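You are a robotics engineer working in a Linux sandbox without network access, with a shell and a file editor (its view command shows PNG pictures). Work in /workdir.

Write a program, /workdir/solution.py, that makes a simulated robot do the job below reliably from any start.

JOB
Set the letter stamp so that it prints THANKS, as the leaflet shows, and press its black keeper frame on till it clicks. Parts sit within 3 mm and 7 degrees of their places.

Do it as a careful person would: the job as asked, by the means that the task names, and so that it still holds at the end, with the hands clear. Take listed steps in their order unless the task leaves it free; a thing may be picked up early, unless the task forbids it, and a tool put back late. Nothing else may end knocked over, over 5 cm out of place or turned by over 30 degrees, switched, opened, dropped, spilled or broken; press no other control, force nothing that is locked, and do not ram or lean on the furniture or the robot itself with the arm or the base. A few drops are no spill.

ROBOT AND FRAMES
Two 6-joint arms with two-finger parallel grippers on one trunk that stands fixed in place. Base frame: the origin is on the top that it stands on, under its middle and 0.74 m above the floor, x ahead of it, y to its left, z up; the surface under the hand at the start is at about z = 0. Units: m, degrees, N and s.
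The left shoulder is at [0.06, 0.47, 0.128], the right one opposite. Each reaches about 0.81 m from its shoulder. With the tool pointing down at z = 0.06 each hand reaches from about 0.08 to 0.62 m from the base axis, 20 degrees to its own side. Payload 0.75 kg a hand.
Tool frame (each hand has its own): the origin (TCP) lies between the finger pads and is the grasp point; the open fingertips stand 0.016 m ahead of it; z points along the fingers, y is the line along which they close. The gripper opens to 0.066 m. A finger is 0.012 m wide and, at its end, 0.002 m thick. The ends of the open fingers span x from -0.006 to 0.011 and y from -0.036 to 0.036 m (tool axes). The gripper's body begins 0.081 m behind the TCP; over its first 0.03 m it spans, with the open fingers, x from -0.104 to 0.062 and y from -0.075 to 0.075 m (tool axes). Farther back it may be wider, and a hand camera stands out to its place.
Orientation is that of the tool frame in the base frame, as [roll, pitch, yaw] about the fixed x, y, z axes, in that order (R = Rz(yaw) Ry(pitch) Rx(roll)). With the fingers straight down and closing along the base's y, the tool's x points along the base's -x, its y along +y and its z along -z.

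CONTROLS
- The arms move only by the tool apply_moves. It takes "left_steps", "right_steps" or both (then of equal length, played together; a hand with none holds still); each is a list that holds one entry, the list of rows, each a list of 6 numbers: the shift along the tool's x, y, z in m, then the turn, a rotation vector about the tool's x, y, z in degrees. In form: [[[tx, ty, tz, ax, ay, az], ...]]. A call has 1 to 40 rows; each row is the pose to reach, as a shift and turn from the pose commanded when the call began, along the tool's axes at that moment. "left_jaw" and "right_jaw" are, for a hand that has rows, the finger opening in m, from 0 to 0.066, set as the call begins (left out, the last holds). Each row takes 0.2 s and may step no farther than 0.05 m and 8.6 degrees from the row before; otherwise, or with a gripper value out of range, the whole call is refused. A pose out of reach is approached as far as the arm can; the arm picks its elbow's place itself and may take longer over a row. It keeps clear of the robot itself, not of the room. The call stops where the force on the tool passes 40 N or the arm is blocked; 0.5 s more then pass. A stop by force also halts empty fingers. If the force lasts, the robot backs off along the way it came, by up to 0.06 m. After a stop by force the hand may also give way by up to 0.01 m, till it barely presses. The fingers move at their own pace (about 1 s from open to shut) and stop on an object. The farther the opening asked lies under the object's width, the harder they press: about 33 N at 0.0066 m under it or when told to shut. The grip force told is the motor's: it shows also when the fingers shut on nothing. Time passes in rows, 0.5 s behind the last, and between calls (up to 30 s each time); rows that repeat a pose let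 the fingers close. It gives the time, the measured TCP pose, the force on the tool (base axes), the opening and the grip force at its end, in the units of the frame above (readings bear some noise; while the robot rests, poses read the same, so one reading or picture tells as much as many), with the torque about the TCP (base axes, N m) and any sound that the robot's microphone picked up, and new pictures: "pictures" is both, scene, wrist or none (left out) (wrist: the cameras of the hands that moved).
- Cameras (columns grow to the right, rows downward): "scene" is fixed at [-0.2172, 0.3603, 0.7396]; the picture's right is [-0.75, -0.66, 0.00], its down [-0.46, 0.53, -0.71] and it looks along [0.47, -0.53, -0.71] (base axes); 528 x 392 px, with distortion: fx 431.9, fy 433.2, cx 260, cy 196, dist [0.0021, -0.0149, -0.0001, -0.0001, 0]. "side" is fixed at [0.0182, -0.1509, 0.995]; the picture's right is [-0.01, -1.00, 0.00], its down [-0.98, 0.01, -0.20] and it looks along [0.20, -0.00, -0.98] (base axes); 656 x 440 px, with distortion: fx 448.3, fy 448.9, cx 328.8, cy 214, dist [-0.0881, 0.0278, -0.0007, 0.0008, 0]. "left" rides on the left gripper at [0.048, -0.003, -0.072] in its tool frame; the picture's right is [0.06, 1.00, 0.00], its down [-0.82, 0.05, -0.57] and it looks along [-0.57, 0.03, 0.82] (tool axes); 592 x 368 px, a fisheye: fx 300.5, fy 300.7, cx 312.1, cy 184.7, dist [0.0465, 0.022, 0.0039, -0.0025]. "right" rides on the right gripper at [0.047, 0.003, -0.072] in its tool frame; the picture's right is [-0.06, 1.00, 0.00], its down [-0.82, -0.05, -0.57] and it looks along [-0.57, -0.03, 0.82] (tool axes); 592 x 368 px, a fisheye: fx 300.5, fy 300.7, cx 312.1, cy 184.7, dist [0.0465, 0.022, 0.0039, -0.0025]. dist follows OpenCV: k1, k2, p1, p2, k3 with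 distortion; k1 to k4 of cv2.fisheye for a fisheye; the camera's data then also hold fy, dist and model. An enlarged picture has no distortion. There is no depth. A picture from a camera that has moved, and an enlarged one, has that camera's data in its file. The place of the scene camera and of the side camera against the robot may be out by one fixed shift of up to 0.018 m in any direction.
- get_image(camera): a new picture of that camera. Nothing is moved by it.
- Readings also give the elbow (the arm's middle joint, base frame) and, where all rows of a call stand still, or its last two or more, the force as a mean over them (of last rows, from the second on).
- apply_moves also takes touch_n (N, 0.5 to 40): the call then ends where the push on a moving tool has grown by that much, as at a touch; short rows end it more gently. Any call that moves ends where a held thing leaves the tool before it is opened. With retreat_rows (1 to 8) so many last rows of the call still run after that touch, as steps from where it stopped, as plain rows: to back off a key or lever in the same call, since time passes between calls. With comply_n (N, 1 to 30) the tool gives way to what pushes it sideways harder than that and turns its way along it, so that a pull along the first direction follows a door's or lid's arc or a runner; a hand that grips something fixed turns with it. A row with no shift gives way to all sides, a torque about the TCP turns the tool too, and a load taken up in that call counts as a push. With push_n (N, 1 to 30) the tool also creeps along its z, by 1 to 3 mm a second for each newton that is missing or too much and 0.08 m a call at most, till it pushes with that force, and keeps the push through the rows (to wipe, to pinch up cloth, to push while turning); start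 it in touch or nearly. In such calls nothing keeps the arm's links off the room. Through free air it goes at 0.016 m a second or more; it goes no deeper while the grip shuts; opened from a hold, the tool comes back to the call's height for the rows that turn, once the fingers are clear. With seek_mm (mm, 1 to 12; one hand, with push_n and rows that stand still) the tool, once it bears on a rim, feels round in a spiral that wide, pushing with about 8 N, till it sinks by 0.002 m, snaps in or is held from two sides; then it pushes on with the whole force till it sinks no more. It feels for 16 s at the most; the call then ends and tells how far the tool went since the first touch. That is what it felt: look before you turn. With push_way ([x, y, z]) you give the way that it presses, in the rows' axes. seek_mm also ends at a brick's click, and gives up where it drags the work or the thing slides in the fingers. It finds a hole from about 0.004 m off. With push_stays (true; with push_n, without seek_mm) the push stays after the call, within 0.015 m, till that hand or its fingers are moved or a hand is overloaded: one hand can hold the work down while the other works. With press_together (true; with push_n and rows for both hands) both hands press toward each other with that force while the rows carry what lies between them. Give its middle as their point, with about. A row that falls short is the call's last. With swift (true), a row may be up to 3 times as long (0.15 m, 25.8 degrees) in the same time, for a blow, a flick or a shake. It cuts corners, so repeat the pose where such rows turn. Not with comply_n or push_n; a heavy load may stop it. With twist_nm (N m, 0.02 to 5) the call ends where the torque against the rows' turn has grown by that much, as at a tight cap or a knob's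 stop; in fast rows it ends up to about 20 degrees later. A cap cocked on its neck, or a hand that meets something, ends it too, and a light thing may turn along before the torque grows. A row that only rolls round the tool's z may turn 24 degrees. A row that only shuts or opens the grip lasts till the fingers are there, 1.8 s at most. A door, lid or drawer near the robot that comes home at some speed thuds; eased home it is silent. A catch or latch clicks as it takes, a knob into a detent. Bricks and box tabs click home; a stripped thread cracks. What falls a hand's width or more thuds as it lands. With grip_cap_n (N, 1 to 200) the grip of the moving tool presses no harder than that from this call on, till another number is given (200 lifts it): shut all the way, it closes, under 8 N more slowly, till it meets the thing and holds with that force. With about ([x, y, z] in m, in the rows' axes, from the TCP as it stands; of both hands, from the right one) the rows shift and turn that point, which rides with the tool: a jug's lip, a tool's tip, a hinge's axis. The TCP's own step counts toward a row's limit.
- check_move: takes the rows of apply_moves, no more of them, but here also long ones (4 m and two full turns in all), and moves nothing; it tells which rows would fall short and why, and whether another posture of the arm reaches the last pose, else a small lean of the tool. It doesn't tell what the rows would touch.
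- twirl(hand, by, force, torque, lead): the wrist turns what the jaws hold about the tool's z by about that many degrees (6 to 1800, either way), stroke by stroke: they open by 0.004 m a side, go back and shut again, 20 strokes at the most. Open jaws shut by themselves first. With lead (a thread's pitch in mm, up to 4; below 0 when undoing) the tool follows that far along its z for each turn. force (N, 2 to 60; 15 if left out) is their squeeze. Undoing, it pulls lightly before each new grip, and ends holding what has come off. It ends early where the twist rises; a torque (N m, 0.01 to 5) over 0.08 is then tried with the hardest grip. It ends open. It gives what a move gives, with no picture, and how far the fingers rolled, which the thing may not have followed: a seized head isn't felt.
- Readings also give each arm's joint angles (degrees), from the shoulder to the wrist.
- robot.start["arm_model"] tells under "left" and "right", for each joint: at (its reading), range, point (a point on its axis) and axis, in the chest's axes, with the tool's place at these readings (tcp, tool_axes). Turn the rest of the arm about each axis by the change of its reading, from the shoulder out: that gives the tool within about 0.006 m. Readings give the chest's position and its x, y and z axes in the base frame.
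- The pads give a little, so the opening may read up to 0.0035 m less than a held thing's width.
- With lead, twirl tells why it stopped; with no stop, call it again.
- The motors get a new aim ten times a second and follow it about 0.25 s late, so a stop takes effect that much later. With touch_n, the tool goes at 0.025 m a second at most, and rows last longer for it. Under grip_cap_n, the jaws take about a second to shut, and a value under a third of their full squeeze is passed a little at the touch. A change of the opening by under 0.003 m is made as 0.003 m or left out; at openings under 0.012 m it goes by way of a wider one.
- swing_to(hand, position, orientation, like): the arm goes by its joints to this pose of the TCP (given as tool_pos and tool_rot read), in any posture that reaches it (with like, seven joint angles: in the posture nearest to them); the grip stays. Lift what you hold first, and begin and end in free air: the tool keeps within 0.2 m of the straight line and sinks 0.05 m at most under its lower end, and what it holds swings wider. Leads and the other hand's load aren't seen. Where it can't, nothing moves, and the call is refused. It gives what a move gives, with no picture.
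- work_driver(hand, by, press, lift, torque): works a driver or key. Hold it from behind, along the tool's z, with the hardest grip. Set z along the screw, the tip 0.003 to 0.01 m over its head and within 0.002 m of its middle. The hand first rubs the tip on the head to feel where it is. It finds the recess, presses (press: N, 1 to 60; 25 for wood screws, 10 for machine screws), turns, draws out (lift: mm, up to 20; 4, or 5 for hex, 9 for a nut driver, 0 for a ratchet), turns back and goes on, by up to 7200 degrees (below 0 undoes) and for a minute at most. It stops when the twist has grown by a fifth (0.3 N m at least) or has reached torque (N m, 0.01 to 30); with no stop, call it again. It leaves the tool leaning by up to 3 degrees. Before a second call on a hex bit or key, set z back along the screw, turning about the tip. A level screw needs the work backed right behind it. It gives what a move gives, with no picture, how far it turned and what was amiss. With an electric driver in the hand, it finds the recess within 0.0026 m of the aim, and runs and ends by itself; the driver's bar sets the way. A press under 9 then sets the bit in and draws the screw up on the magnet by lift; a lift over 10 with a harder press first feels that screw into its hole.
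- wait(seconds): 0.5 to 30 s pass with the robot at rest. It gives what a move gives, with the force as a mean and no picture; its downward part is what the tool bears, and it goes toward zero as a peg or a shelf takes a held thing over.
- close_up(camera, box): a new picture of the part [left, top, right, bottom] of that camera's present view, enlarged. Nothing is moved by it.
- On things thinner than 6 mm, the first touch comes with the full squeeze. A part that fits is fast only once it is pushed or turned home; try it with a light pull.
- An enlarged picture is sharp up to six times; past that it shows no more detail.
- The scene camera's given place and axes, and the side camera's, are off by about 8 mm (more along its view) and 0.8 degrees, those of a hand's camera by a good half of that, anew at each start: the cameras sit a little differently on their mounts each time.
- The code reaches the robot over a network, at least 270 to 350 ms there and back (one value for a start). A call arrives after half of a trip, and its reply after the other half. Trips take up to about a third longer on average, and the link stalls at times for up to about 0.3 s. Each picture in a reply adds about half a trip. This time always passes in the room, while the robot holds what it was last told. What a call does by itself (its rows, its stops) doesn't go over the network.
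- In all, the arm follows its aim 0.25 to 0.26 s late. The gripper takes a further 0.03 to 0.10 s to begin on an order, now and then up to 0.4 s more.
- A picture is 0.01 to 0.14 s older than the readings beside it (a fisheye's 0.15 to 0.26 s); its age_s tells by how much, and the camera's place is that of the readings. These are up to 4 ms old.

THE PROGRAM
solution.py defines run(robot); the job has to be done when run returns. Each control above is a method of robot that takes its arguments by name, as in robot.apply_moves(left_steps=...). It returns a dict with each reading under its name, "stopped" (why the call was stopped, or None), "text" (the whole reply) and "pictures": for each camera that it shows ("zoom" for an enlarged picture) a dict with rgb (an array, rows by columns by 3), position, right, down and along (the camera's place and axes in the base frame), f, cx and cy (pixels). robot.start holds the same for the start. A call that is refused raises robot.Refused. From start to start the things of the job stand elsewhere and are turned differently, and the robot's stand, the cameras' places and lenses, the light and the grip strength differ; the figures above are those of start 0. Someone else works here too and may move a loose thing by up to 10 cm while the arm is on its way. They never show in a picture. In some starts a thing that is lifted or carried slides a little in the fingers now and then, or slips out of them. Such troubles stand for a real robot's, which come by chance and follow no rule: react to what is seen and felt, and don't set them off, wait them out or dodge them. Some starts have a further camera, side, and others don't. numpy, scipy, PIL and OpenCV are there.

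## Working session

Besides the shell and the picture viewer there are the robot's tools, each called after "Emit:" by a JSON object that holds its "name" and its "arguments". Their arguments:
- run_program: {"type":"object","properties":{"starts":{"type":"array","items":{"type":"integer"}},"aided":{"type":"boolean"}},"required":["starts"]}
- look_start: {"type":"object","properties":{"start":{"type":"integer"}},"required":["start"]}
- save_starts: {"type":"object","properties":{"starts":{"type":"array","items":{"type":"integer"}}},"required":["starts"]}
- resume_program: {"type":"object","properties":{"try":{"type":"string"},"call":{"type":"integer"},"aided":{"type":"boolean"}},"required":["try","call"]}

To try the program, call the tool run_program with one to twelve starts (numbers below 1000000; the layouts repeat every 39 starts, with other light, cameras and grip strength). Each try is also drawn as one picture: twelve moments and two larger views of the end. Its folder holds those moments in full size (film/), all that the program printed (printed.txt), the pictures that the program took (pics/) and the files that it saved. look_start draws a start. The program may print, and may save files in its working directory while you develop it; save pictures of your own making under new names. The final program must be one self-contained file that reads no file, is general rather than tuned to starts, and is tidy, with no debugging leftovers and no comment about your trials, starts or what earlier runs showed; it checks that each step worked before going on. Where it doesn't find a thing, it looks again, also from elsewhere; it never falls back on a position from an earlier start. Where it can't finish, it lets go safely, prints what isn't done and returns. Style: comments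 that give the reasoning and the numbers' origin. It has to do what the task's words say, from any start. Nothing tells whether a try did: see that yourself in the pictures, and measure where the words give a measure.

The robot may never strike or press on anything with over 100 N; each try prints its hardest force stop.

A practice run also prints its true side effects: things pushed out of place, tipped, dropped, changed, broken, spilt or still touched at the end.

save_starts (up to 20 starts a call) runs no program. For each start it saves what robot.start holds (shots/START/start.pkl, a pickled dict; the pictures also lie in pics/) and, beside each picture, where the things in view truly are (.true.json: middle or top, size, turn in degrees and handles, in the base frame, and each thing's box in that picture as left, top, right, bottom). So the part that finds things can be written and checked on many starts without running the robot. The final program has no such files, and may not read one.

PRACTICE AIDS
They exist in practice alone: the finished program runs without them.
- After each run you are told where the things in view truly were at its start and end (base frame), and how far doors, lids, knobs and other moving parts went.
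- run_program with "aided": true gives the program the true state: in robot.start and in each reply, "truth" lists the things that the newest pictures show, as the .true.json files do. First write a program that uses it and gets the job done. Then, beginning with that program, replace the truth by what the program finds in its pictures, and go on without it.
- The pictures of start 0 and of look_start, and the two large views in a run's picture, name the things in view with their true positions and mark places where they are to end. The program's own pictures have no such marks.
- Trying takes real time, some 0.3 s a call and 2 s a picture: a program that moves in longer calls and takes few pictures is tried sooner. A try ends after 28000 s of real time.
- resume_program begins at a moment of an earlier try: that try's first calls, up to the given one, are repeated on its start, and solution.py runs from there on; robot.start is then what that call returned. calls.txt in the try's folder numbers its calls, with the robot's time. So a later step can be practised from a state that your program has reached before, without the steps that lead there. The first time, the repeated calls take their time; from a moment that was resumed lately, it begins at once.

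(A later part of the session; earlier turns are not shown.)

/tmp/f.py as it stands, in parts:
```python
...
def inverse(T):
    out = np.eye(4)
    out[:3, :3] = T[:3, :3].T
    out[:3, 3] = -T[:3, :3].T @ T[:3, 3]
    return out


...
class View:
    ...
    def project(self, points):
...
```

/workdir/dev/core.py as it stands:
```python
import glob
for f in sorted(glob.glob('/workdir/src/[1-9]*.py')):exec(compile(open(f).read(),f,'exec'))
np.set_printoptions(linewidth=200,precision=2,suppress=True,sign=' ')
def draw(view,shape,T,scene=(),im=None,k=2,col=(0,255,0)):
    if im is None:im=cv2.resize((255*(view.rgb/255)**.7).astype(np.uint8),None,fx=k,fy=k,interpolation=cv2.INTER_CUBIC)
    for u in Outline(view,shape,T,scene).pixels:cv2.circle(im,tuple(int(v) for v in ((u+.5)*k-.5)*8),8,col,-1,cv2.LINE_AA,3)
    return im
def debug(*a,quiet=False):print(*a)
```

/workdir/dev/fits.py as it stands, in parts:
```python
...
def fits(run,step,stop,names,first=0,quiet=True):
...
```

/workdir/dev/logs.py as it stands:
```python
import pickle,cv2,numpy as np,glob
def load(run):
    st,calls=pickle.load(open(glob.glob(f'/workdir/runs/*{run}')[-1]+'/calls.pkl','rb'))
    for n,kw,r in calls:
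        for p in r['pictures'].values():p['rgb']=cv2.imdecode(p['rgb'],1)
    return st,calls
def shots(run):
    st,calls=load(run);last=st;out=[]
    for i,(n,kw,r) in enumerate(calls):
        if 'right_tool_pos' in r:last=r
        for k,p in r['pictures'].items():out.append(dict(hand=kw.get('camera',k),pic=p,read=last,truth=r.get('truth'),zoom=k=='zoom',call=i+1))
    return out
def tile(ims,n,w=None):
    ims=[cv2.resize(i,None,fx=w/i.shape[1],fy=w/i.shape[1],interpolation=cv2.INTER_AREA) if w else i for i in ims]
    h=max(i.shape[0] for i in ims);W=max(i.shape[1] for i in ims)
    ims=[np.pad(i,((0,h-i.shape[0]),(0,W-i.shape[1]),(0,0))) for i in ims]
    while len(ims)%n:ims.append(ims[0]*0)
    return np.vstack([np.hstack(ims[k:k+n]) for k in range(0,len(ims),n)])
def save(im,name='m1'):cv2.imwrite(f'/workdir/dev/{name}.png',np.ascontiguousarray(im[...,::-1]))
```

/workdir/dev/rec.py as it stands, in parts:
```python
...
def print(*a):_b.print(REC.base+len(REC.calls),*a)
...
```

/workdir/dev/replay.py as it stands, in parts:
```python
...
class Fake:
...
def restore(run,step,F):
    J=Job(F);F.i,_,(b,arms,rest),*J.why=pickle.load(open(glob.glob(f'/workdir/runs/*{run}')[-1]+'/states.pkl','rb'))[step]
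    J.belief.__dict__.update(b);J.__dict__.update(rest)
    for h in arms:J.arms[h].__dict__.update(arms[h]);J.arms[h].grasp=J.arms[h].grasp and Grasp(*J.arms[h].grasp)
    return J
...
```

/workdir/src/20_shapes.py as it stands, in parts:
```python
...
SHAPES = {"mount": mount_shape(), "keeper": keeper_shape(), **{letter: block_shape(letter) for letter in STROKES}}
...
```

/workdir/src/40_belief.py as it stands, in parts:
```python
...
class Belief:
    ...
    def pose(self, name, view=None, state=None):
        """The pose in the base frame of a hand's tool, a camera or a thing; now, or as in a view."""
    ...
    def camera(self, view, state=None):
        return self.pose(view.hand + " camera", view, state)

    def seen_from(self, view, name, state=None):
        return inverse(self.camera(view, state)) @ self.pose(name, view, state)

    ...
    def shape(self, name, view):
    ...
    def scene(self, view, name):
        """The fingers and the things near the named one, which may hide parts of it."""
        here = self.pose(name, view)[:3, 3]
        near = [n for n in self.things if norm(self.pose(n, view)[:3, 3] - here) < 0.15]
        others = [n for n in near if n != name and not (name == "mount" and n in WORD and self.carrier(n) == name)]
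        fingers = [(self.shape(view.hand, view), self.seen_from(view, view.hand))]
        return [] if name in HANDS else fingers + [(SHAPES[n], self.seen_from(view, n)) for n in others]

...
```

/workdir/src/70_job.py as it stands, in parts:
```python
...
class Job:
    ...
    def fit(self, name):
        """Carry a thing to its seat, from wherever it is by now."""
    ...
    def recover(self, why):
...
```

Emit:
{"name": "run_program", "arguments": {"starts": [300,301,302,303,304,305]}}

```text
start 300: the program ran to its end; ended at 735 s after 298 calls; force stops 0; side effects: none; picture: runs/045_start300/film.png
truly, at the start (base frame, m): maple stamp mount middle [0.119, -0.192, 0.016], turned -127.0 degrees; red letter block middle [0.472, -0.15, 0.015], turned 37.0 degrees; orange letter block middle [0.421, -0.056, 0.015], turned -136.0 degrees; yellow letter block middle [0.106, 0.059, 0.015], turned -169.0 degrees; green letter block middle [0.251, -0.114, 0.015], turned 145.0 degrees; blue letter block middle [0.347, -0.286, 0.015], turned 4.0 degrees; purple letter block middle [0.294, -0.221, 0.015], turned -139.0 degrees; black keeper frame middle [0.36, -0.16, 0.015], turned -90.0 degrees; grooved post middle [0.317, 0.625, 0.08], turned 0.0 degrees; leaflet middle [0.594, 0.53, 0.133], turned -90.0 degrees; teal letter block middle [0.303, -0.3, 0.015], turned -90.0 degrees; terrazzo sign foot middle [0.28, 0.44, 0.016], turned -90.0 degrees; treats chalkboard middle [0.375, 0.27, 0.072], turned -90.0 degrees; grooved post middle [0.253, 0.625, 0.08], turned 0.0 degrees; white ball finial middle [0.245, 0.28, 0.011], turned -90.0 degrees; white ball finial middle [0.245, 0.222, 0.011], turned -90.0 degrees
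truly, at the end (base frame, m): maple stamp mount middle [0.117, -0.191, 0.016], turned -127.0 degrees; red letter block middle [0.083, -0.235, 0.031], turned -127.0 degrees; orange letter block middle [0.097, -0.218, 0.031], turned -127.0 degrees; yellow letter block middle [0.11, -0.2, 0.031], turned -127.0 degrees; green letter block middle [0.123, -0.182, 0.031], turned -127.0 degrees; blue letter block middle [0.136, -0.165, 0.031], turned -127.0 degrees; purple letter block middle [0.149, -0.147, 0.031], turned -127.0 degrees; black keeper frame middle [0.117, -0.191, 0.028], turned -127.0 degrees; treats chalkboard middle [0.375, 0.27, 0.072], turned -90.0 degrees; terrazzo sign foot middle [0.28, 0.44, 0.016], turned -90.0 degrees; teal letter block middle [0.303, -0.3, 0.015], turned -90.0 degrees; white ball finial middle [0.245, 0.28, 0.011], turned -90.0 degrees; white ball finial middle [0.245, 0.222, 0.011], turned -90.0 degrees; grooved post middle [0.317, 0.625, 0.08], turned 0.0 degrees; grooved post middle [0.253, 0.625, 0.08], turned 0.0 degrees; leaflet middle [0.594, 0.53, 0.133], turned -90.0 degrees
120 K: the fingers closed to 0 mm on K
122 K: K is not where it was
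124 moved K [ 0.371 -0.377] 0.90
177 slide [-0.5  0.1 -4.6 -0.  -0.4 -0.1]
178 DROP [  3. -36.  72.]
180 keeper: the held thing left the tool
195 grey 0.46 [ 0.0857 -0.1753  0.0119] [ 53.4   0.4 -49. ]
195 rest [ 0.0869 -0.1773  0.0134] [ 53.8   0.  -41.7]
195 keeper right 8.4 [ 0.15 -0.05  0.  ]
203 DROP [  6. -33.  24.]
205 keeper: the held thing left the tool
220 grey 0.46 [ 0.0855 -0.1788  0.0121] [ 53.6   0.2 -48.8]
220 rest [ 0.0863 -0.1789  0.0143] [ 53.8  -0.  -41.8]
220 keeper right 8.4 [ 0.15 -0.05  0.  ]
239 # apply_moves {'stopped in row 11 (right hand)': 'the held thing left the tool; the commanded pose is now the measured one'}
240 keeper: stopped in row 11 (right hand): the held thing left the tool; the commanded pose is now the measured one
255 grey 0.67 [ 1.384e-01 -6.510e-02 -1.000e-04] [35.2 -0.6 10.6]
255 rest [ 0.1378 -0.065   0.0016] [35.   0.2 -1. ]
277 hold 0.80 0 > 0.91
293 # apply_moves {'heard': 'snap'}
294 pressed right 0.004 29 [-1.8, -6.0, 22.8]
296 The stamp is set and its keeper has clicked.

start 301: the program ran to its end; ended at 900 s after 337 calls; force stops 0; side effects: none; picture: runs/045_start301/film.png
truly, at the start (base frame, m): maple stamp mount middle [0.221, -0.036, 0.016], turned 49.0 degrees; red letter block middle [0.321, 0.063, 0.015], turned -65.0 degrees; orange letter block middle [0.43, -0.138, 0.015], turned -139.0 degrees; yellow letter block middle [0.346, 0.113, 0.015], turned 169.0 degrees; green letter block middle [0.347, -0.203, 0.015], turned -153.0 degrees; blue letter block middle [0.417, 0.045, 0.015], turned -7.0 degrees; purple letter block middle [0.171, -0.162, 0.015], turned -79.0 degrees; black keeper frame middle [0.36, -0.06, 0.015], turned -90.0 degrees; treats chalkboard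 middle [0.375, 0.37, 0.072], turned -90.0 degrees; terrazzo sign foot middle [0.28, 0.54, 0.016], turned -90.0 degrees; teal letter block middle [0.303, -0.2, 0.015], turned -90.0 degrees; white ball finial middle [0.245, 0.38, 0.011], turned -90.0 degrees; leaflet middle [0.594, 0.63, 0.133], turned -90.0 degrees; grooved post middle [0.317, 0.725, 0.08], turned 0.0 degrees; white ball finial middle [0.245, 0.322, 0.011], turned -90.0 degrees; grooved post middle [0.253, 0.725, 0.08], turned 0.0 degrees
truly, at the end (base frame, m): maple stamp mount middle [0.221, -0.037, 0.016], turned 48.0 degrees; red letter block middle [0.184, -0.079, 0.031], turned -132.0 degrees; orange letter block middle [0.199, -0.062, 0.031], turned -132.0 degrees; yellow letter block middle [0.214, -0.046, 0.031], turned -132.0 degrees; green letter block middle [0.228, -0.029, 0.031], turned -132.0 degrees; blue letter block middle [0.243, -0.013, 0.031], turned -132.0 degrees; purple letter block middle [0.258, 0.003, 0.031], turned -132.0 degrees; black keeper frame middle [0.218, -0.037, 0.047], turned -132.0 degrees; treats chalkboard middle [0.375, 0.37, 0.072], turned -90.0 degrees; white ball finial middle [0.245, 0.38, 0.011], turned -90.0 degrees; white ball finial middle [0.245, 0.322, 0.011], turned -90.0 degrees; terrazzo sign foot middle [0.28, 0.54, 0.016], turned -90.0 degrees; teal letter block middle [0.303, -0.2, 0.015], turned -90.0 degrees; pink letter block middle [0.303, 0.14, 0.015], turned -90.0 degrees; grooved post middle [0.317, 0.725, 0.08], turned 0.0 degrees; grooved post middle [0.253, 0.725, 0.08], turned 0.0 degrees
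86 A: the fingers closed to 0 mm on A
88 A: A is not where it was
90 moved A [0.287 0.096] 0.90
129 nudged [-1.7 -0.7  0.2 -0.   0.5 -0.1]
146 slide [-1.9 -0.1  0.8  0.3 -0.1  0. ]
196 DROP [  2. -15.  72.]
198 keeper: the held thing left the tool
213 grey 0.62 [ 0.1746  0.0015 -0.0012] [50.   0.7  7.1]
213 rest [0.1767 0.006  0.0033] [49.4 -0.6  7.9]
213 keeper right 6.1 [ 0.15 -0.16  0.  ]
222 slide [-0.1 -1.3 -0.3 -8.2 -0.1 -0.1]
222 keeper: keeper has slid in the fingers
223 keeper right 4.6 [ 0.15 -0.16  0.  ]
242 DROP [ 2. -1. 62.]
244 keeper: the held thing left the tool
259 grey 0.70 [ 0.2179 -0.0312  0.0344] [48.1 -5.1  9.1]
259 rest [ 0.2214 -0.0261  0.0366] [48.3 -5.7 16.5]
261 keeper: keeper is not where it was
273 grey 0.69 [ 0.2217 -0.0279  0.0295] [50.3 -2.   8.5]
273 rest [ 0.2241 -0.0225  0.0299] [49.8 -2.9  3.3]
275 keeper: keeper is not where it was
287 grey 0.67 [ 0.224  -0.0263  0.0261] [50.6 -3.6  1.8]
287 rest [ 0.2202 -0.0301  0.0303] [49.2 -0.8 -3.7]
289 click: mount is not where it was
335 Stopped, as mount can't be found. Not done: click.

start 302: the program ran to its end; ended at 682 s after 279 calls; force stops 0; side effects: none; picture: runs/045_start302/film.png
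truly, at the start (base frame, m): maple stamp mount middle [0.168, -0.256, 0.016], turned -24.0 degrees; red letter block middle [0.224, 0.013, 0.015], turned -174.0 degrees; orange letter block middle [0.38, -0.19, 0.015], turned -8.0 degrees; yellow letter block middle [0.3, -0.072, 0.015], turned -171.0 degrees; green letter block middle [0.475, -0.037, 0.015], turned 83.0 degrees; blue letter block middle [0.165, -0.043, 0.015], turned 101.0 degrees; purple letter block middle [0.23, -0.057, 0.015], turned -168.0 degrees; black keeper frame middle [0.36, -0.06, 0.015], turned -90.0 degrees; pink letter block middle [0.303, 0.14, 0.015], turned -90.0 degrees; teal letter block middle [0.303, -0.2, 0.015], turned -90.0 degrees; leaflet middle [0.619, -0.16, 0.133], turned -89.0 degrees; white ball finial middle [0.245, 0.322, 0.011], turned -90.0 degrees; treats chalkboard middle [0.375, 0.37, 0.072], turned -90.0 degrees; white ball finial middle [0.245, 0.38, 0.011], turned -90.0 degrees
truly, at the end (base frame, m): maple stamp mount middle [0.168, -0.254, 0.016], turned -24.0 degrees; red letter block middle [0.218, -0.277, 0.031], turned -24.0 degrees; orange letter block middle [0.197, -0.268, 0.031], turned 156.0 degrees; yellow letter block middle [0.177, -0.259, 0.031], turned -24.0 degrees; green letter block middle [0.157, -0.25, 0.031], turned -25.0 degrees; blue letter block middle [0.137, -0.241, 0.031], turned -24.0 degrees; purple letter block middle [0.117, -0.232, 0.031], turned 156.0 degrees; black keeper frame middle [0.168, -0.254, 0.028], turned 156.0 degrees; treats chalkboard middle [0.375, 0.37, 0.072], turned -90.0 degrees; white ball finial middle [0.245, 0.38, 0.011], turned -90.0 degrees; white ball finial middle [0.245, 0.322, 0.011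], turned -90.0 degrees; terrazzo sign foot middle [0.28, 0.54, 0.016], turned -90.0 degrees; teal letter block middle [0.303, -0.2, 0.015], turned -90.0 degrees; pink letter block middle [0.303, 0.14, 0.015], turned -90.0 degrees; grooved post middle [0.317, 0.725, 0.08], turned 0.0 degrees; grooved post middle [0.253, 0.725, 0.08], turned 0.0 degrees
178 DROP [ 0. 50. 72.]
180 keeper: the held thing left the tool
191 grey 0.68 [ 0.1908 -0.2102 -0.0011] [-22.8  -0.9   4.8]
191 rest [ 0.19   -0.2078  0.002 ] [-23.8  -0.1   8.5]
191 keeper right 6.7 [ 0.15 -0.16  0.  ]
200 slide [-0.  -0.6  0.2 -8.  -0.1 -0.1]
200 keeper: keeper has slid in the fingers
201 keeper right 5.2 [ 0.15 -0.16  0.  ]
208 keeper right 2.1 
219 DROP [-1. -2. 61.]
221 keeper: the held thing left the tool
232 grey 0.44 [ 0.1682 -0.2557  0.0379] [-23.4   0.3  21.9]
232 rest [ 0.168  -0.2528  0.0434] [-24.3  -1.2  10.2]
232 keeper right 2.9 
242 slide [ 0.3 -0.2 -0.6 -4.9 -0.  -0.1]
242 keeper: keeper has slid in the fingers
274 # apply_moves {'heard': 'snap'}
275 pressed right 0.006 25 [0.3, 1.7, 22.6]
277 The stamp is set and its keeper has clicked.

start 303: the program ran to its end; ended at 760 s after 309 calls; force stops 0; side effects: none; picture: runs/045_start303/film.png
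truly, at the start (base frame, m): maple stamp mount middle [0.38, -0.189, 0.016], turned -96.0 degrees; red letter block middle [0.054, -0.071, 0.015], turned 160.0 degrees; orange letter block middle [0.249, -0.117, 0.015], turned 94.0 degrees; yellow letter block middle [0.204, -0.176, 0.015], turned -45.0 degrees; green letter block middle [0.167, -0.082, 0.015], turned 114.0 degrees; blue letter block middle [0.178, -0.255, 0.015], turned -60.0 degrees; purple letter block middle [0.293, -0.008, 0.015], turned 105.0 degrees; black keeper frame middle [0.31, -0.16, 0.015], turned -90.0 degrees; pink letter block middle [0.253, 0.04, 0.015], turned -90.0 degrees; leaflet middle [0.532, -0.118, 0.133], turned -91.0 degrees; treats chalkboard middle [0.325, 0.27, 0.072], turned -90.0 degrees; teal letter block middle [0.253, -0.3, 0.015], turned -90.0 degrees; white ball finial middle [0.195, 0.222, 0.011], turned -90.0 degrees; white ball finial middle [0.195, 0.28, 0.011], turned -90.0 degrees
truly, at the end (base frame, m): maple stamp mount middle [0.38, -0.19, 0.016], turned -97.0 degrees; red letter block middle [0.386, -0.135, 0.031], turned 83.0 degrees; orange letter block middle [0.384, -0.157, 0.031], turned -97.0 degrees; yellow letter block middle [0.381, -0.179, 0.031], turned 83.0 degrees; green letter block middle [0.378, -0.201, 0.031], turned -97.0 degrees; blue letter block middle [0.376, -0.223, 0.031], turned 83.0 degrees; purple letter block middle [0.373, -0.244, 0.031], turned -97.0 degrees; black keeper frame middle [0.38, -0.19, 0.028], turned -97.0 degrees; treats chalkboard middle [0.325, 0.27, 0.072], turned -90.0 degrees; terrazzo sign foot middle [0.23, 0.44, 0.016], turned -90.0 degrees; teal letter block middle [0.253, -0.3, 0.015],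 turned -90.0 degrees; white ball finial middle [0.195, 0.28, 0.011], turned -90.0 degrees; grooved post middle [0.267, 0.625, 0.08], turned 0.0 degrees; white ball finial middle [0.195, 0.222, 0.011], turned -90.0 degrees; grooved post middle [0.203, 0.625, 0.08], turned 0.0 degrees; leaflet middle [0.544, 0.53, 0.133], turned -90.0 degrees
93 hold 0.78 5 > 0.93
93 slide [-0.1  0.1 -3.1  0.2 -0.4  0.1]
135 slide [ 1.  -0.2 -3.   0.1 -2.1 -0.3]
181 DROP [-1. 17. 71.]
183 keeper: the held thing left the tool
198 grey 0.61 [ 0.3279 -0.1867  0.0078] [80.6 -0.5 38.6]
198 rest [ 0.3294 -0.186   0.01  ] [79.6 -0.4 22. ]
198 keeper right 6.4 [ 0.15 -0.16  0.  ]
204 DROP [-2. 46. 21.]
206 keeper: the held thing left the tool
221 grey 0.66 [ 0.3317 -0.1852  0.0025] [80.  -1.3 11.7]
221 rest [ 0.3298 -0.187   0.0073] [79.8 -0.8 21.9]
221 keeper right 6.4 [ 0.15 -0.16  0.  ]
230 slide [-0.   0.9 -2.2  0.4 -0.4 -0.1]
271 pressed right 0.004 37 [1.4, 2.0, 34.1]
288 pressed right 0.048 41 [-4.5, -3.4, 36.1]
305 pressed right -0.04 41 [-3.4, -2.8, 34.5]
307 Stopped, as the keeper would not click. Not done: click.

start 304: the program ran to its end; ended at 876 s after 358 calls; force stops 0; side effects: none; picture: runs/045_start304/film.png
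truly, at the start (base frame, m): maple stamp mount middle [0.165, -0.06, 0.016], turned 7.0 degrees; red letter block middle [0.275, 0.217, 0.015], turned -166.0 degrees; orange letter block middle [0.193, -0.215, 0.015], turned -28.0 degrees; yellow letter block middle [0.182, 0.076, 0.015], turned -146.0 degrees; green letter block middle [0.365, -0.106, 0.015], turned -43.0 degrees; blue letter block middle [0.378, -0.242, 0.015], turned 42.0 degrees; purple letter block middle [0.377, 0.01, 0.015], turned -126.0 degrees; black keeper frame middle [0.31, -0.06, 0.015], turned -90.0 degrees; pink letter block middle [0.253, 0.14, 0.015], turned -90.0 degrees; teal letter block middle [0.253, -0.2, 0.015], turned -90.0 degrees; leaflet middle [0.543, -0.15, 0.133], turned -88.0 degrees; treats chalkboard middle [0.325, 0.37, 0.072], turned -90.0 degrees; white ball finial middle [0.195, 0.322, 0.011], turned -90.0 degrees; white ball finial middle [0.195, 0.38, 0.011], turned -90.0 degrees
truly, at the end (base frame, m): maple stamp mount middle [0.163, -0.06, 0.016], turned 7.0 degrees; red letter block middle [0.109, -0.067, 0.031], turned -173.0 degrees; orange letter block middle [0.131, -0.064, 0.031], turned -173.0 degrees; yellow letter block middle [0.152, -0.061, 0.031], turned -172.0 degrees; green letter block middle [0.174, -0.058, 0.031], turned -173.0 degrees; blue letter block middle [0.196, -0.056, 0.031], turned -173.0 degrees; purple letter block middle [0.218, -0.052, 0.031], turned 7.0 degrees; black keeper frame middle [0.163, -0.06, 0.028], turned 7.0 degrees; treats chalkboard middle [0.325, 0.37, 0.072], turned -90.0 degrees; white ball finial middle [0.195, 0.38, 0.011], turned -90.0 degrees; white ball finial middle [0.195, 0.322, 0.011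], turned -90.0 degrees; terrazzo sign foot middle [0.23, 0.54, 0.016], turned -90.0 degrees; teal letter block middle [0.253, -0.2, 0.015], turned -90.0 degrees; pink letter block middle [0.253, 0.14, 0.015], turned -90.0 degrees; leaflet middle [0.543, -0.15, 0.133], turned -88.0 degrees; leaflet middle [0.544, 0.63, 0.133], turned -90.0 degrees
79 nudged [ 1.2  1.5  1.6  0.6 -0.   0.1]
115 slide [ 0.  -0.1 -2.3  0.1 -0.1 -0. ]
169 slide [-0.4 -0.1  0.9  0.1  2.3  0. ]
191 DROP [ 2. 57. 70.]
193 keeper: the held thing left the tool
208 grey 0.72 [ 0.1725 -0.1144 -0.0031] [ 7.4 -0.8 -0. ]
208 rest [ 0.1704 -0.1165  0.0009] [ 7.1  0.2 -0.2]
208 keeper right 6.0 [ 0.15 -0.16  0.  ]
215 DROP [ 3. 59. 12.]
217 keeper: the held thing left the tool
232 grey 0.70 [ 0.1696 -0.1164  0.0024] [ 7.1 -1.1 17.4]
232 rest [ 0.1699 -0.1167  0.0053] [ 7.5  1.1 15.1]
232 keeper right 6.2 [ 0.15 -0.16  0.  ]
234 keeper: keeper is not where it was
246 grey 0.71 [ 0.171  -0.1147 -0.0013] [ 8.3 -0.3  5.9]
246 rest [ 0.1697 -0.1168  0.0029] [ 7.1 -0.1 -0.2]
246 keeper right 6.0 [ 0.15 -0.16  0.  ]
272 # apply_moves {'stopped in row 6 (right hand)': 'the held thing left the tool; the commanded pose is now the measured one'}
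273 keeper: stopped in row 6 (right hand): the held thing left the tool; the commanded pose is now the measured one
288 grey 0.65 [ 0.1677 -0.0599  0.0381] [10.7 -5.8 13.7]
288 rest [ 0.1662 -0.0632  0.0421] [11.7  1.   8.3]
299 slide [-0.8  0.1 -0.4 -2.  -1.3 -0.2]
305 hold 0.43 10 > 0.95
305 slide [ 0.   0.1 -7.6 -1.3  0.5  0.2]
305 keeper: mount is not where it was
335 hold 0.66 38 > 0.78
335 slide [-0.1  0.3 -3.6  0.9  0.3 -0.1]
353 # apply_moves {'heard': 'snap'}
354 pressed right 0.004 25 [0.6, 4.8, 24.9]
356 The stamp is set and its keeper has clicked.

start 305: the program ran to its end; ended at 894 s after 347 calls; force stops 0; side effects: none; picture: runs/045_start305/film.png
truly, at the start (base frame, m): maple stamp mount middle [0.227, 0.013, 0.016], turned 29.0 degrees; red letter block middle [0.105, 0.125, 0.015], turned 154.0 degrees; orange letter block middle [0.432, 0.012, 0.015], turned -43.0 degrees; yellow letter block middle [0.25, 0.173, 0.015], turned -180.0 degrees; green letter block middle [0.414, -0.23, 0.015], turned 79.0 degrees; blue letter block middle [0.281, -0.113, 0.015], turned 177.0 degrees; purple letter block middle [0.213, -0.171, 0.015], turned -177.0 degrees; black keeper frame middle [0.36, -0.06, 0.015], turned -90.0 degrees; pink letter block middle [0.303, 0.14, 0.015], turned -90.0 degrees; teal letter block middle [0.303, -0.2, 0.015], turned -90.0 degrees; treats chalkboard middle [0.375, 0.37, 0.072], turned -90.0 degrees; white ball finial middle [0.245, 0.322, 0.011], turned -90.0 degrees; leaflet middle [0.594, -0.109, 0.133], turned -95.0 degrees; white ball finial middle [0.245, 0.38, 0.011], turned -90.0 degrees
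truly, at the end (base frame, m): maple stamp mount middle [0.227, 0.011, 0.016], turned 30.0 degrees; red letter block middle [0.275, 0.038, 0.031], turned 30.0 degrees; orange letter block middle [0.256, 0.027, 0.031], turned 30.0 degrees; yellow letter block middle [0.237, 0.016, 0.031], turned 29.0 degrees; green letter block middle [0.218, 0.005, 0.031], turned 30.0 degrees; blue letter block middle [0.199, -0.006, 0.031], turned 30.0 degrees; purple letter block middle [0.179, -0.017, 0.031], turned -150.0 degrees; black keeper frame middle [0.227, 0.011, 0.028], turned -150.0 degrees; treats chalkboard middle [0.375, 0.37, 0.072], turned -90.0 degrees; white ball finial middle [0.245, 0.38, 0.011], turned -90.0 degrees; white ball finial middle [0.245, 0.322, 0.011], turned -90.0 degrees; terrazzo sign foot middle [0.28, 0.54, 0.016], turned -90.0 degrees; teal letter block middle [0.303, -0.2, 0.015], turned -90.0 degrees; pink letter block middle [0.303, 0.14, 0.015], turned -90.0 degrees; grooved post middle [0.317, 0.725, 0.08], turned 0.0 degrees; grooved post middle [0.253, 0.725, 0.08], turned 0.0 degrees
28 moved Y [0.25  0.172] 0.87
28 moved Y [0.253 0.17 ] 0.86
86 moved Y [ 0.302 -0.201] 0.85
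127 slide [-0.6  0.1  1.9 -0.  -0.4 -0.2]
135 nudged [-0.7 -1.1 -0.1 -0.1  0.6 -0.1]
148 K: the fingers closed to 0 mm on K
150 K: K is not where it was
152 moved K [ 0.256 -0.058] 0.90
189 hold 0.68 15 > 0.96
189 slide [-0.2  0.1 -2.3  0.1  0.2 -0.1]
207 DROP [-3.  4. 63.]
209 keeper: the held thing left the tool
223 grey 0.80 [0.2242 0.0108 0.0401] [ 28.7   1.4 -20.4]
223 rest [0.2273 0.0124 0.0405] [29.2  0.9 -5.5]
231 DROP [-2.  1. 51.]
233 keeper: the held thing left the tool
247 grey 0.88 [ 0.2488 -0.0407 -0.0035] [29.4  0.1 -3.9]
247 rest [ 2.487e-01 -3.960e-02  2.000e-04] [29.4 -0.2  0.2]
247 keeper right 6.0 [ 0.15 -0.16  0.  ]
307 pressed right 0.004 37 [-1.0, -2.2, 33.6]
326 pressed left 0.048 41 [-2.8, 8.0, 34.6]
343 pressed right -0.04 37 [-0.6, 0.9, 33.7]
345 Stopped, as the keeper would not click. Not done: click.
```

```bash
cd /workdir/dev; cat pics.py; grep -n "close_up" ../runs/045_start305/calls.txt | cut -c1-80 | tail -22 | tr '\n' ';'
```

```text
"""pics.py run first last [n]: the plain pictures between two calls"""
from logs import *
import sys
a=sys.argv;S=[s for s in shots(a[1]) if int(a[2])<=s['call']<=int(a[3]) and (not s['zoom'] or a[5:])]
n=int(a[4]) if a[4:] else 3
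save(tile([cv2.putText((255*(s['pic']['rgb']/255)**.75).astype(np.uint8),'%d %s'%(s['call'],s['hand']),(4,22),0,.8,(255,255,0),2) for s in S[:n*n]],n,1380//n))
66:66 185.9 s close_up;72:72 196.0 s close_up;104:104 283.1 s close_up;109:109 295.6 s close_up;115:115 305.5 s close_up;127:127 340.7 s close_up;133:133 356.5 s close_up;141:141 369.4 s close_up;163:163 433.7 s close_up;168:168 446.4 s close_up;174:174 456.4 s close_up;185:185 487.5 s close_up;189:189 496.7 s close_up;195:195 506.1 s close_up;206:206 535.8 s close_up;257:257 678.4 s close_up;271:271 714.2 s close_up;276:276 727.4 s close_up;282:282 743.1 s close_up;285:285 748.9 s close_up;288:288 753.8 s close_up;293:293 762.2 s close_up;
```

```bash
cd /workdir/dev; cat > kv.py <<'EOF'
from logs import *
ims=[]
for run,calls in(('045_start305',(206,257,293)),('045_start303',None)):
    S=[s for s in shots(run) if s['zoom']]
    print([s['call'] for s in S][-12:])
    S=[s for s in S if s['call'] in calls] if calls else [S[-8],S[-4],S[-1]]
    for s in S:
        im=(255*(s['pic']['rgb']/255)**.6).astype(np.uint8);im=cv2.resize(im,(640,400));ims.append(cv2.putText(im,'%s %d'%(run,s['call']),(4,22),0,.7,(255,255,0),2))
save(tile(ims,3,520))
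EOF
python3 kv.py
```

```text
[174, 185, 189, 195, 206, 257, 271, 276, 282, 285, 288, 293]
[135, 141, 147, 158, 164, 170, 180, 230, 243, 249, 252, 257]
```

View /workdir/dev/m1.png

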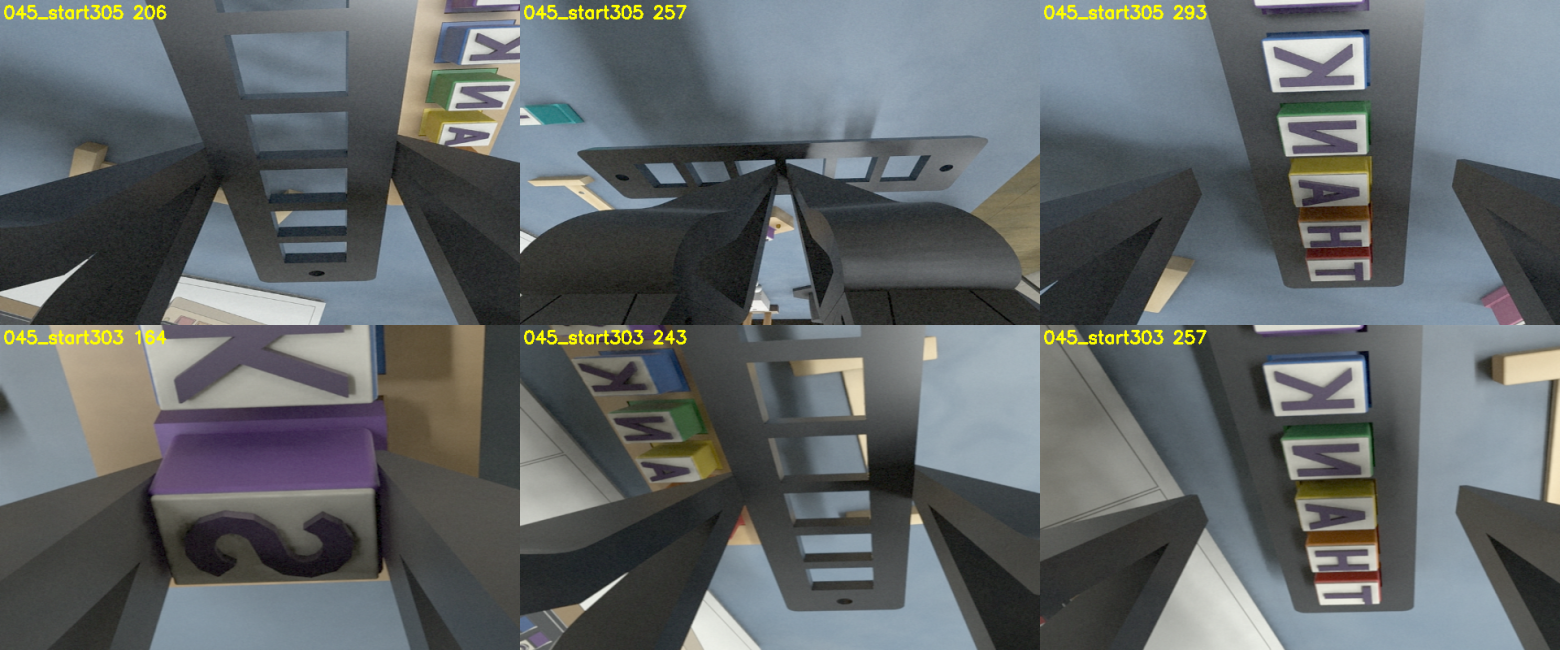

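```bash
cd /workdir/dev; cat > kf2.py <<'EOF'
"""kf2.py [run:step ...]: replay the search for a fallen keeper"""
from replay import *
import core,sys
from multiprocessing import Pool
EV='045_start300:r180 045_start300:r240 045_start301:r198 045_start301:r244 045_start302:r180 045_start302:r221 045_start303:r183 045_start304:r217 045_start304:r273 045_start305:r209 045_start305:r233'.split()
def eul(T):return '%s %s'%((T[:3,3]*1000).round(1),np.degrees(Rotation.from_matrix(T[:3,:3]).as_euler('ZYX')).round(1))
def one(ev):
    run,step=ev.split(':');F=Fake(run);J=restore(run,step,F);B=J.belief;out=[ev];V=[];fits=[]
    core.debug=lambda *a,**k:0
    fk=core.fit_keeper
    def fk2(b,views,*a):
        V[:]=views;r=fk(b,views,*a);fits.append(r[0]);out.append('%.2f %s'%(r[1],eul(inverse(B.pose('mount'))@r[0])));return r
    core.fit_keeper=fk2
    try:
        w=getattr(core,J.why[0][0])('x');w.__dict__.update(J.why[0][1]);J.recover(w)
    except End:out.append('END')
    core.fit_keeper=fk
    out.append('-> '+eul(inverse(B.pose('mount'))@B.pose('keeper'))+' '+' '.join('%.2f'%B.fit(v,'keeper').share for v in V));ims=[]
    for v in V[::2]:
        k=3;S=B.seen_from(v,'keeper');im=draw(v,SHAPES['keeper'],inverse(B.camera(v))@fits[0],B.scene(v,'keeper'),k=k,col=(255,0,0));draw(v,SHAPES['keeper'],S,B.scene(v,'keeper'),im,k=k)
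        u=np.clip(v.project(S[:3,3])*k,290,np.array(im.shape[1::-1])-290).astype(int);ims+=[im[u[1]-290:u[1]+290,u[0]-290:u[0]+290]]
    return ' '.join(out),ims
if __name__=='__main__':
    evs=[EV[int(a)] if a.isdigit() else a for a in sys.argv[1:]] or EV
    R=Pool(4).map(one,evs)
    for t,_ in R:print(t[4:])
    save(tile([im for _,ims in R[:3] for im in ims],3,470))
EOF
nproc; python3 kf2.py 3 5 8 9 0 1 2 4 6 7 10
```

```text
2
start301:r244 0.70 [ 0.8 -3.8 34.3] [179.3  -5.1   9.3] -> [-5.1 -4.1 36.6] [179.4  -5.7  16.7] 0.73 0.68 0.40 0.34 0.39 0.58
start302:r221 0.44 [ 1.5 -2.7 37.2] [  0.9   0.5  22. ] -> [ 0.2 -0.2 42.8] [ 0.1 -0.9 10.2] 0.91 0.92 0.86 0.83
start304:r273 0.65 [-2.1  2.4 38.5] [-176.9   -5.7   13.6] -> [-0.4  5.4 42.5] [-175.9    1.2    8.3] 0.77 0.81 0.84 0.71 0.70 0.65
start305:r209 0.80 [-3.9  0.7 40.1] [ -0.4   1.3 -20.3] -> [-0.4  0.6 40.4] [ 0.1  0.9 -5.3] 0.88 0.86 0.73 0.80 0.87
start300:r180 0.46 [  4.3 -34.3  12. ] [179.9   0.4 -48.8] -> [  5.1 -32.1  13.4] [-179.7    0.1  -41.5] 0.93 1.00 0.98 0.97 0.81 0.94
start300:r240 0.67 [-115.9  -57.4    0. ] [161.6  -0.5  10.8] -> [-115.8  -58.     0.2] [ 161.4    0.1    0.1] 0.76 0.89 0.97 0.97 0.95 0.93
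start301:r198 0.62 [  4.3 -58.3  -1.1] [-178.7    0.6    7.3] -> [ -0.3 -59.5   3.4] [-179.4   -0.6    8.1] 0.60 0.72 0.85 0.89 0.76 0.62
start302:r180 0.68 [ 3.2 48.2 -1.7] [ 1.5 -0.7  4.8] -> [  1.5  50.1   1.4] [ 0.5  0.1  8.6] 0.83 0.82 0.84 0.67
start303:r183 0.61 [-2.4 49.2  7.7] [-2.9 -0.4 38.8] -> [-1.3 47.6  9.9] [-3.9 -0.3 22.1] 0.82 0.83 0.83 0.92 0.84 0.87
start304:r217 0.70 [  3.5  58.7   2.8] [179.5  -1.   17.3] -> [  3.3  59.1   5.7] [ 179.8    1.2   15.1] 0.73 0.85 0.94 0.84 0.65 0.56
start305:r233 0.88 [ -7.6 -56.1  -3.7] [ 0.3  0.  -3.8] -> [ -7.2 -55.1  -0.1] [ 0.2 -0.1  0.1] 0.99 0.82 0.98 0.85 1.00
```

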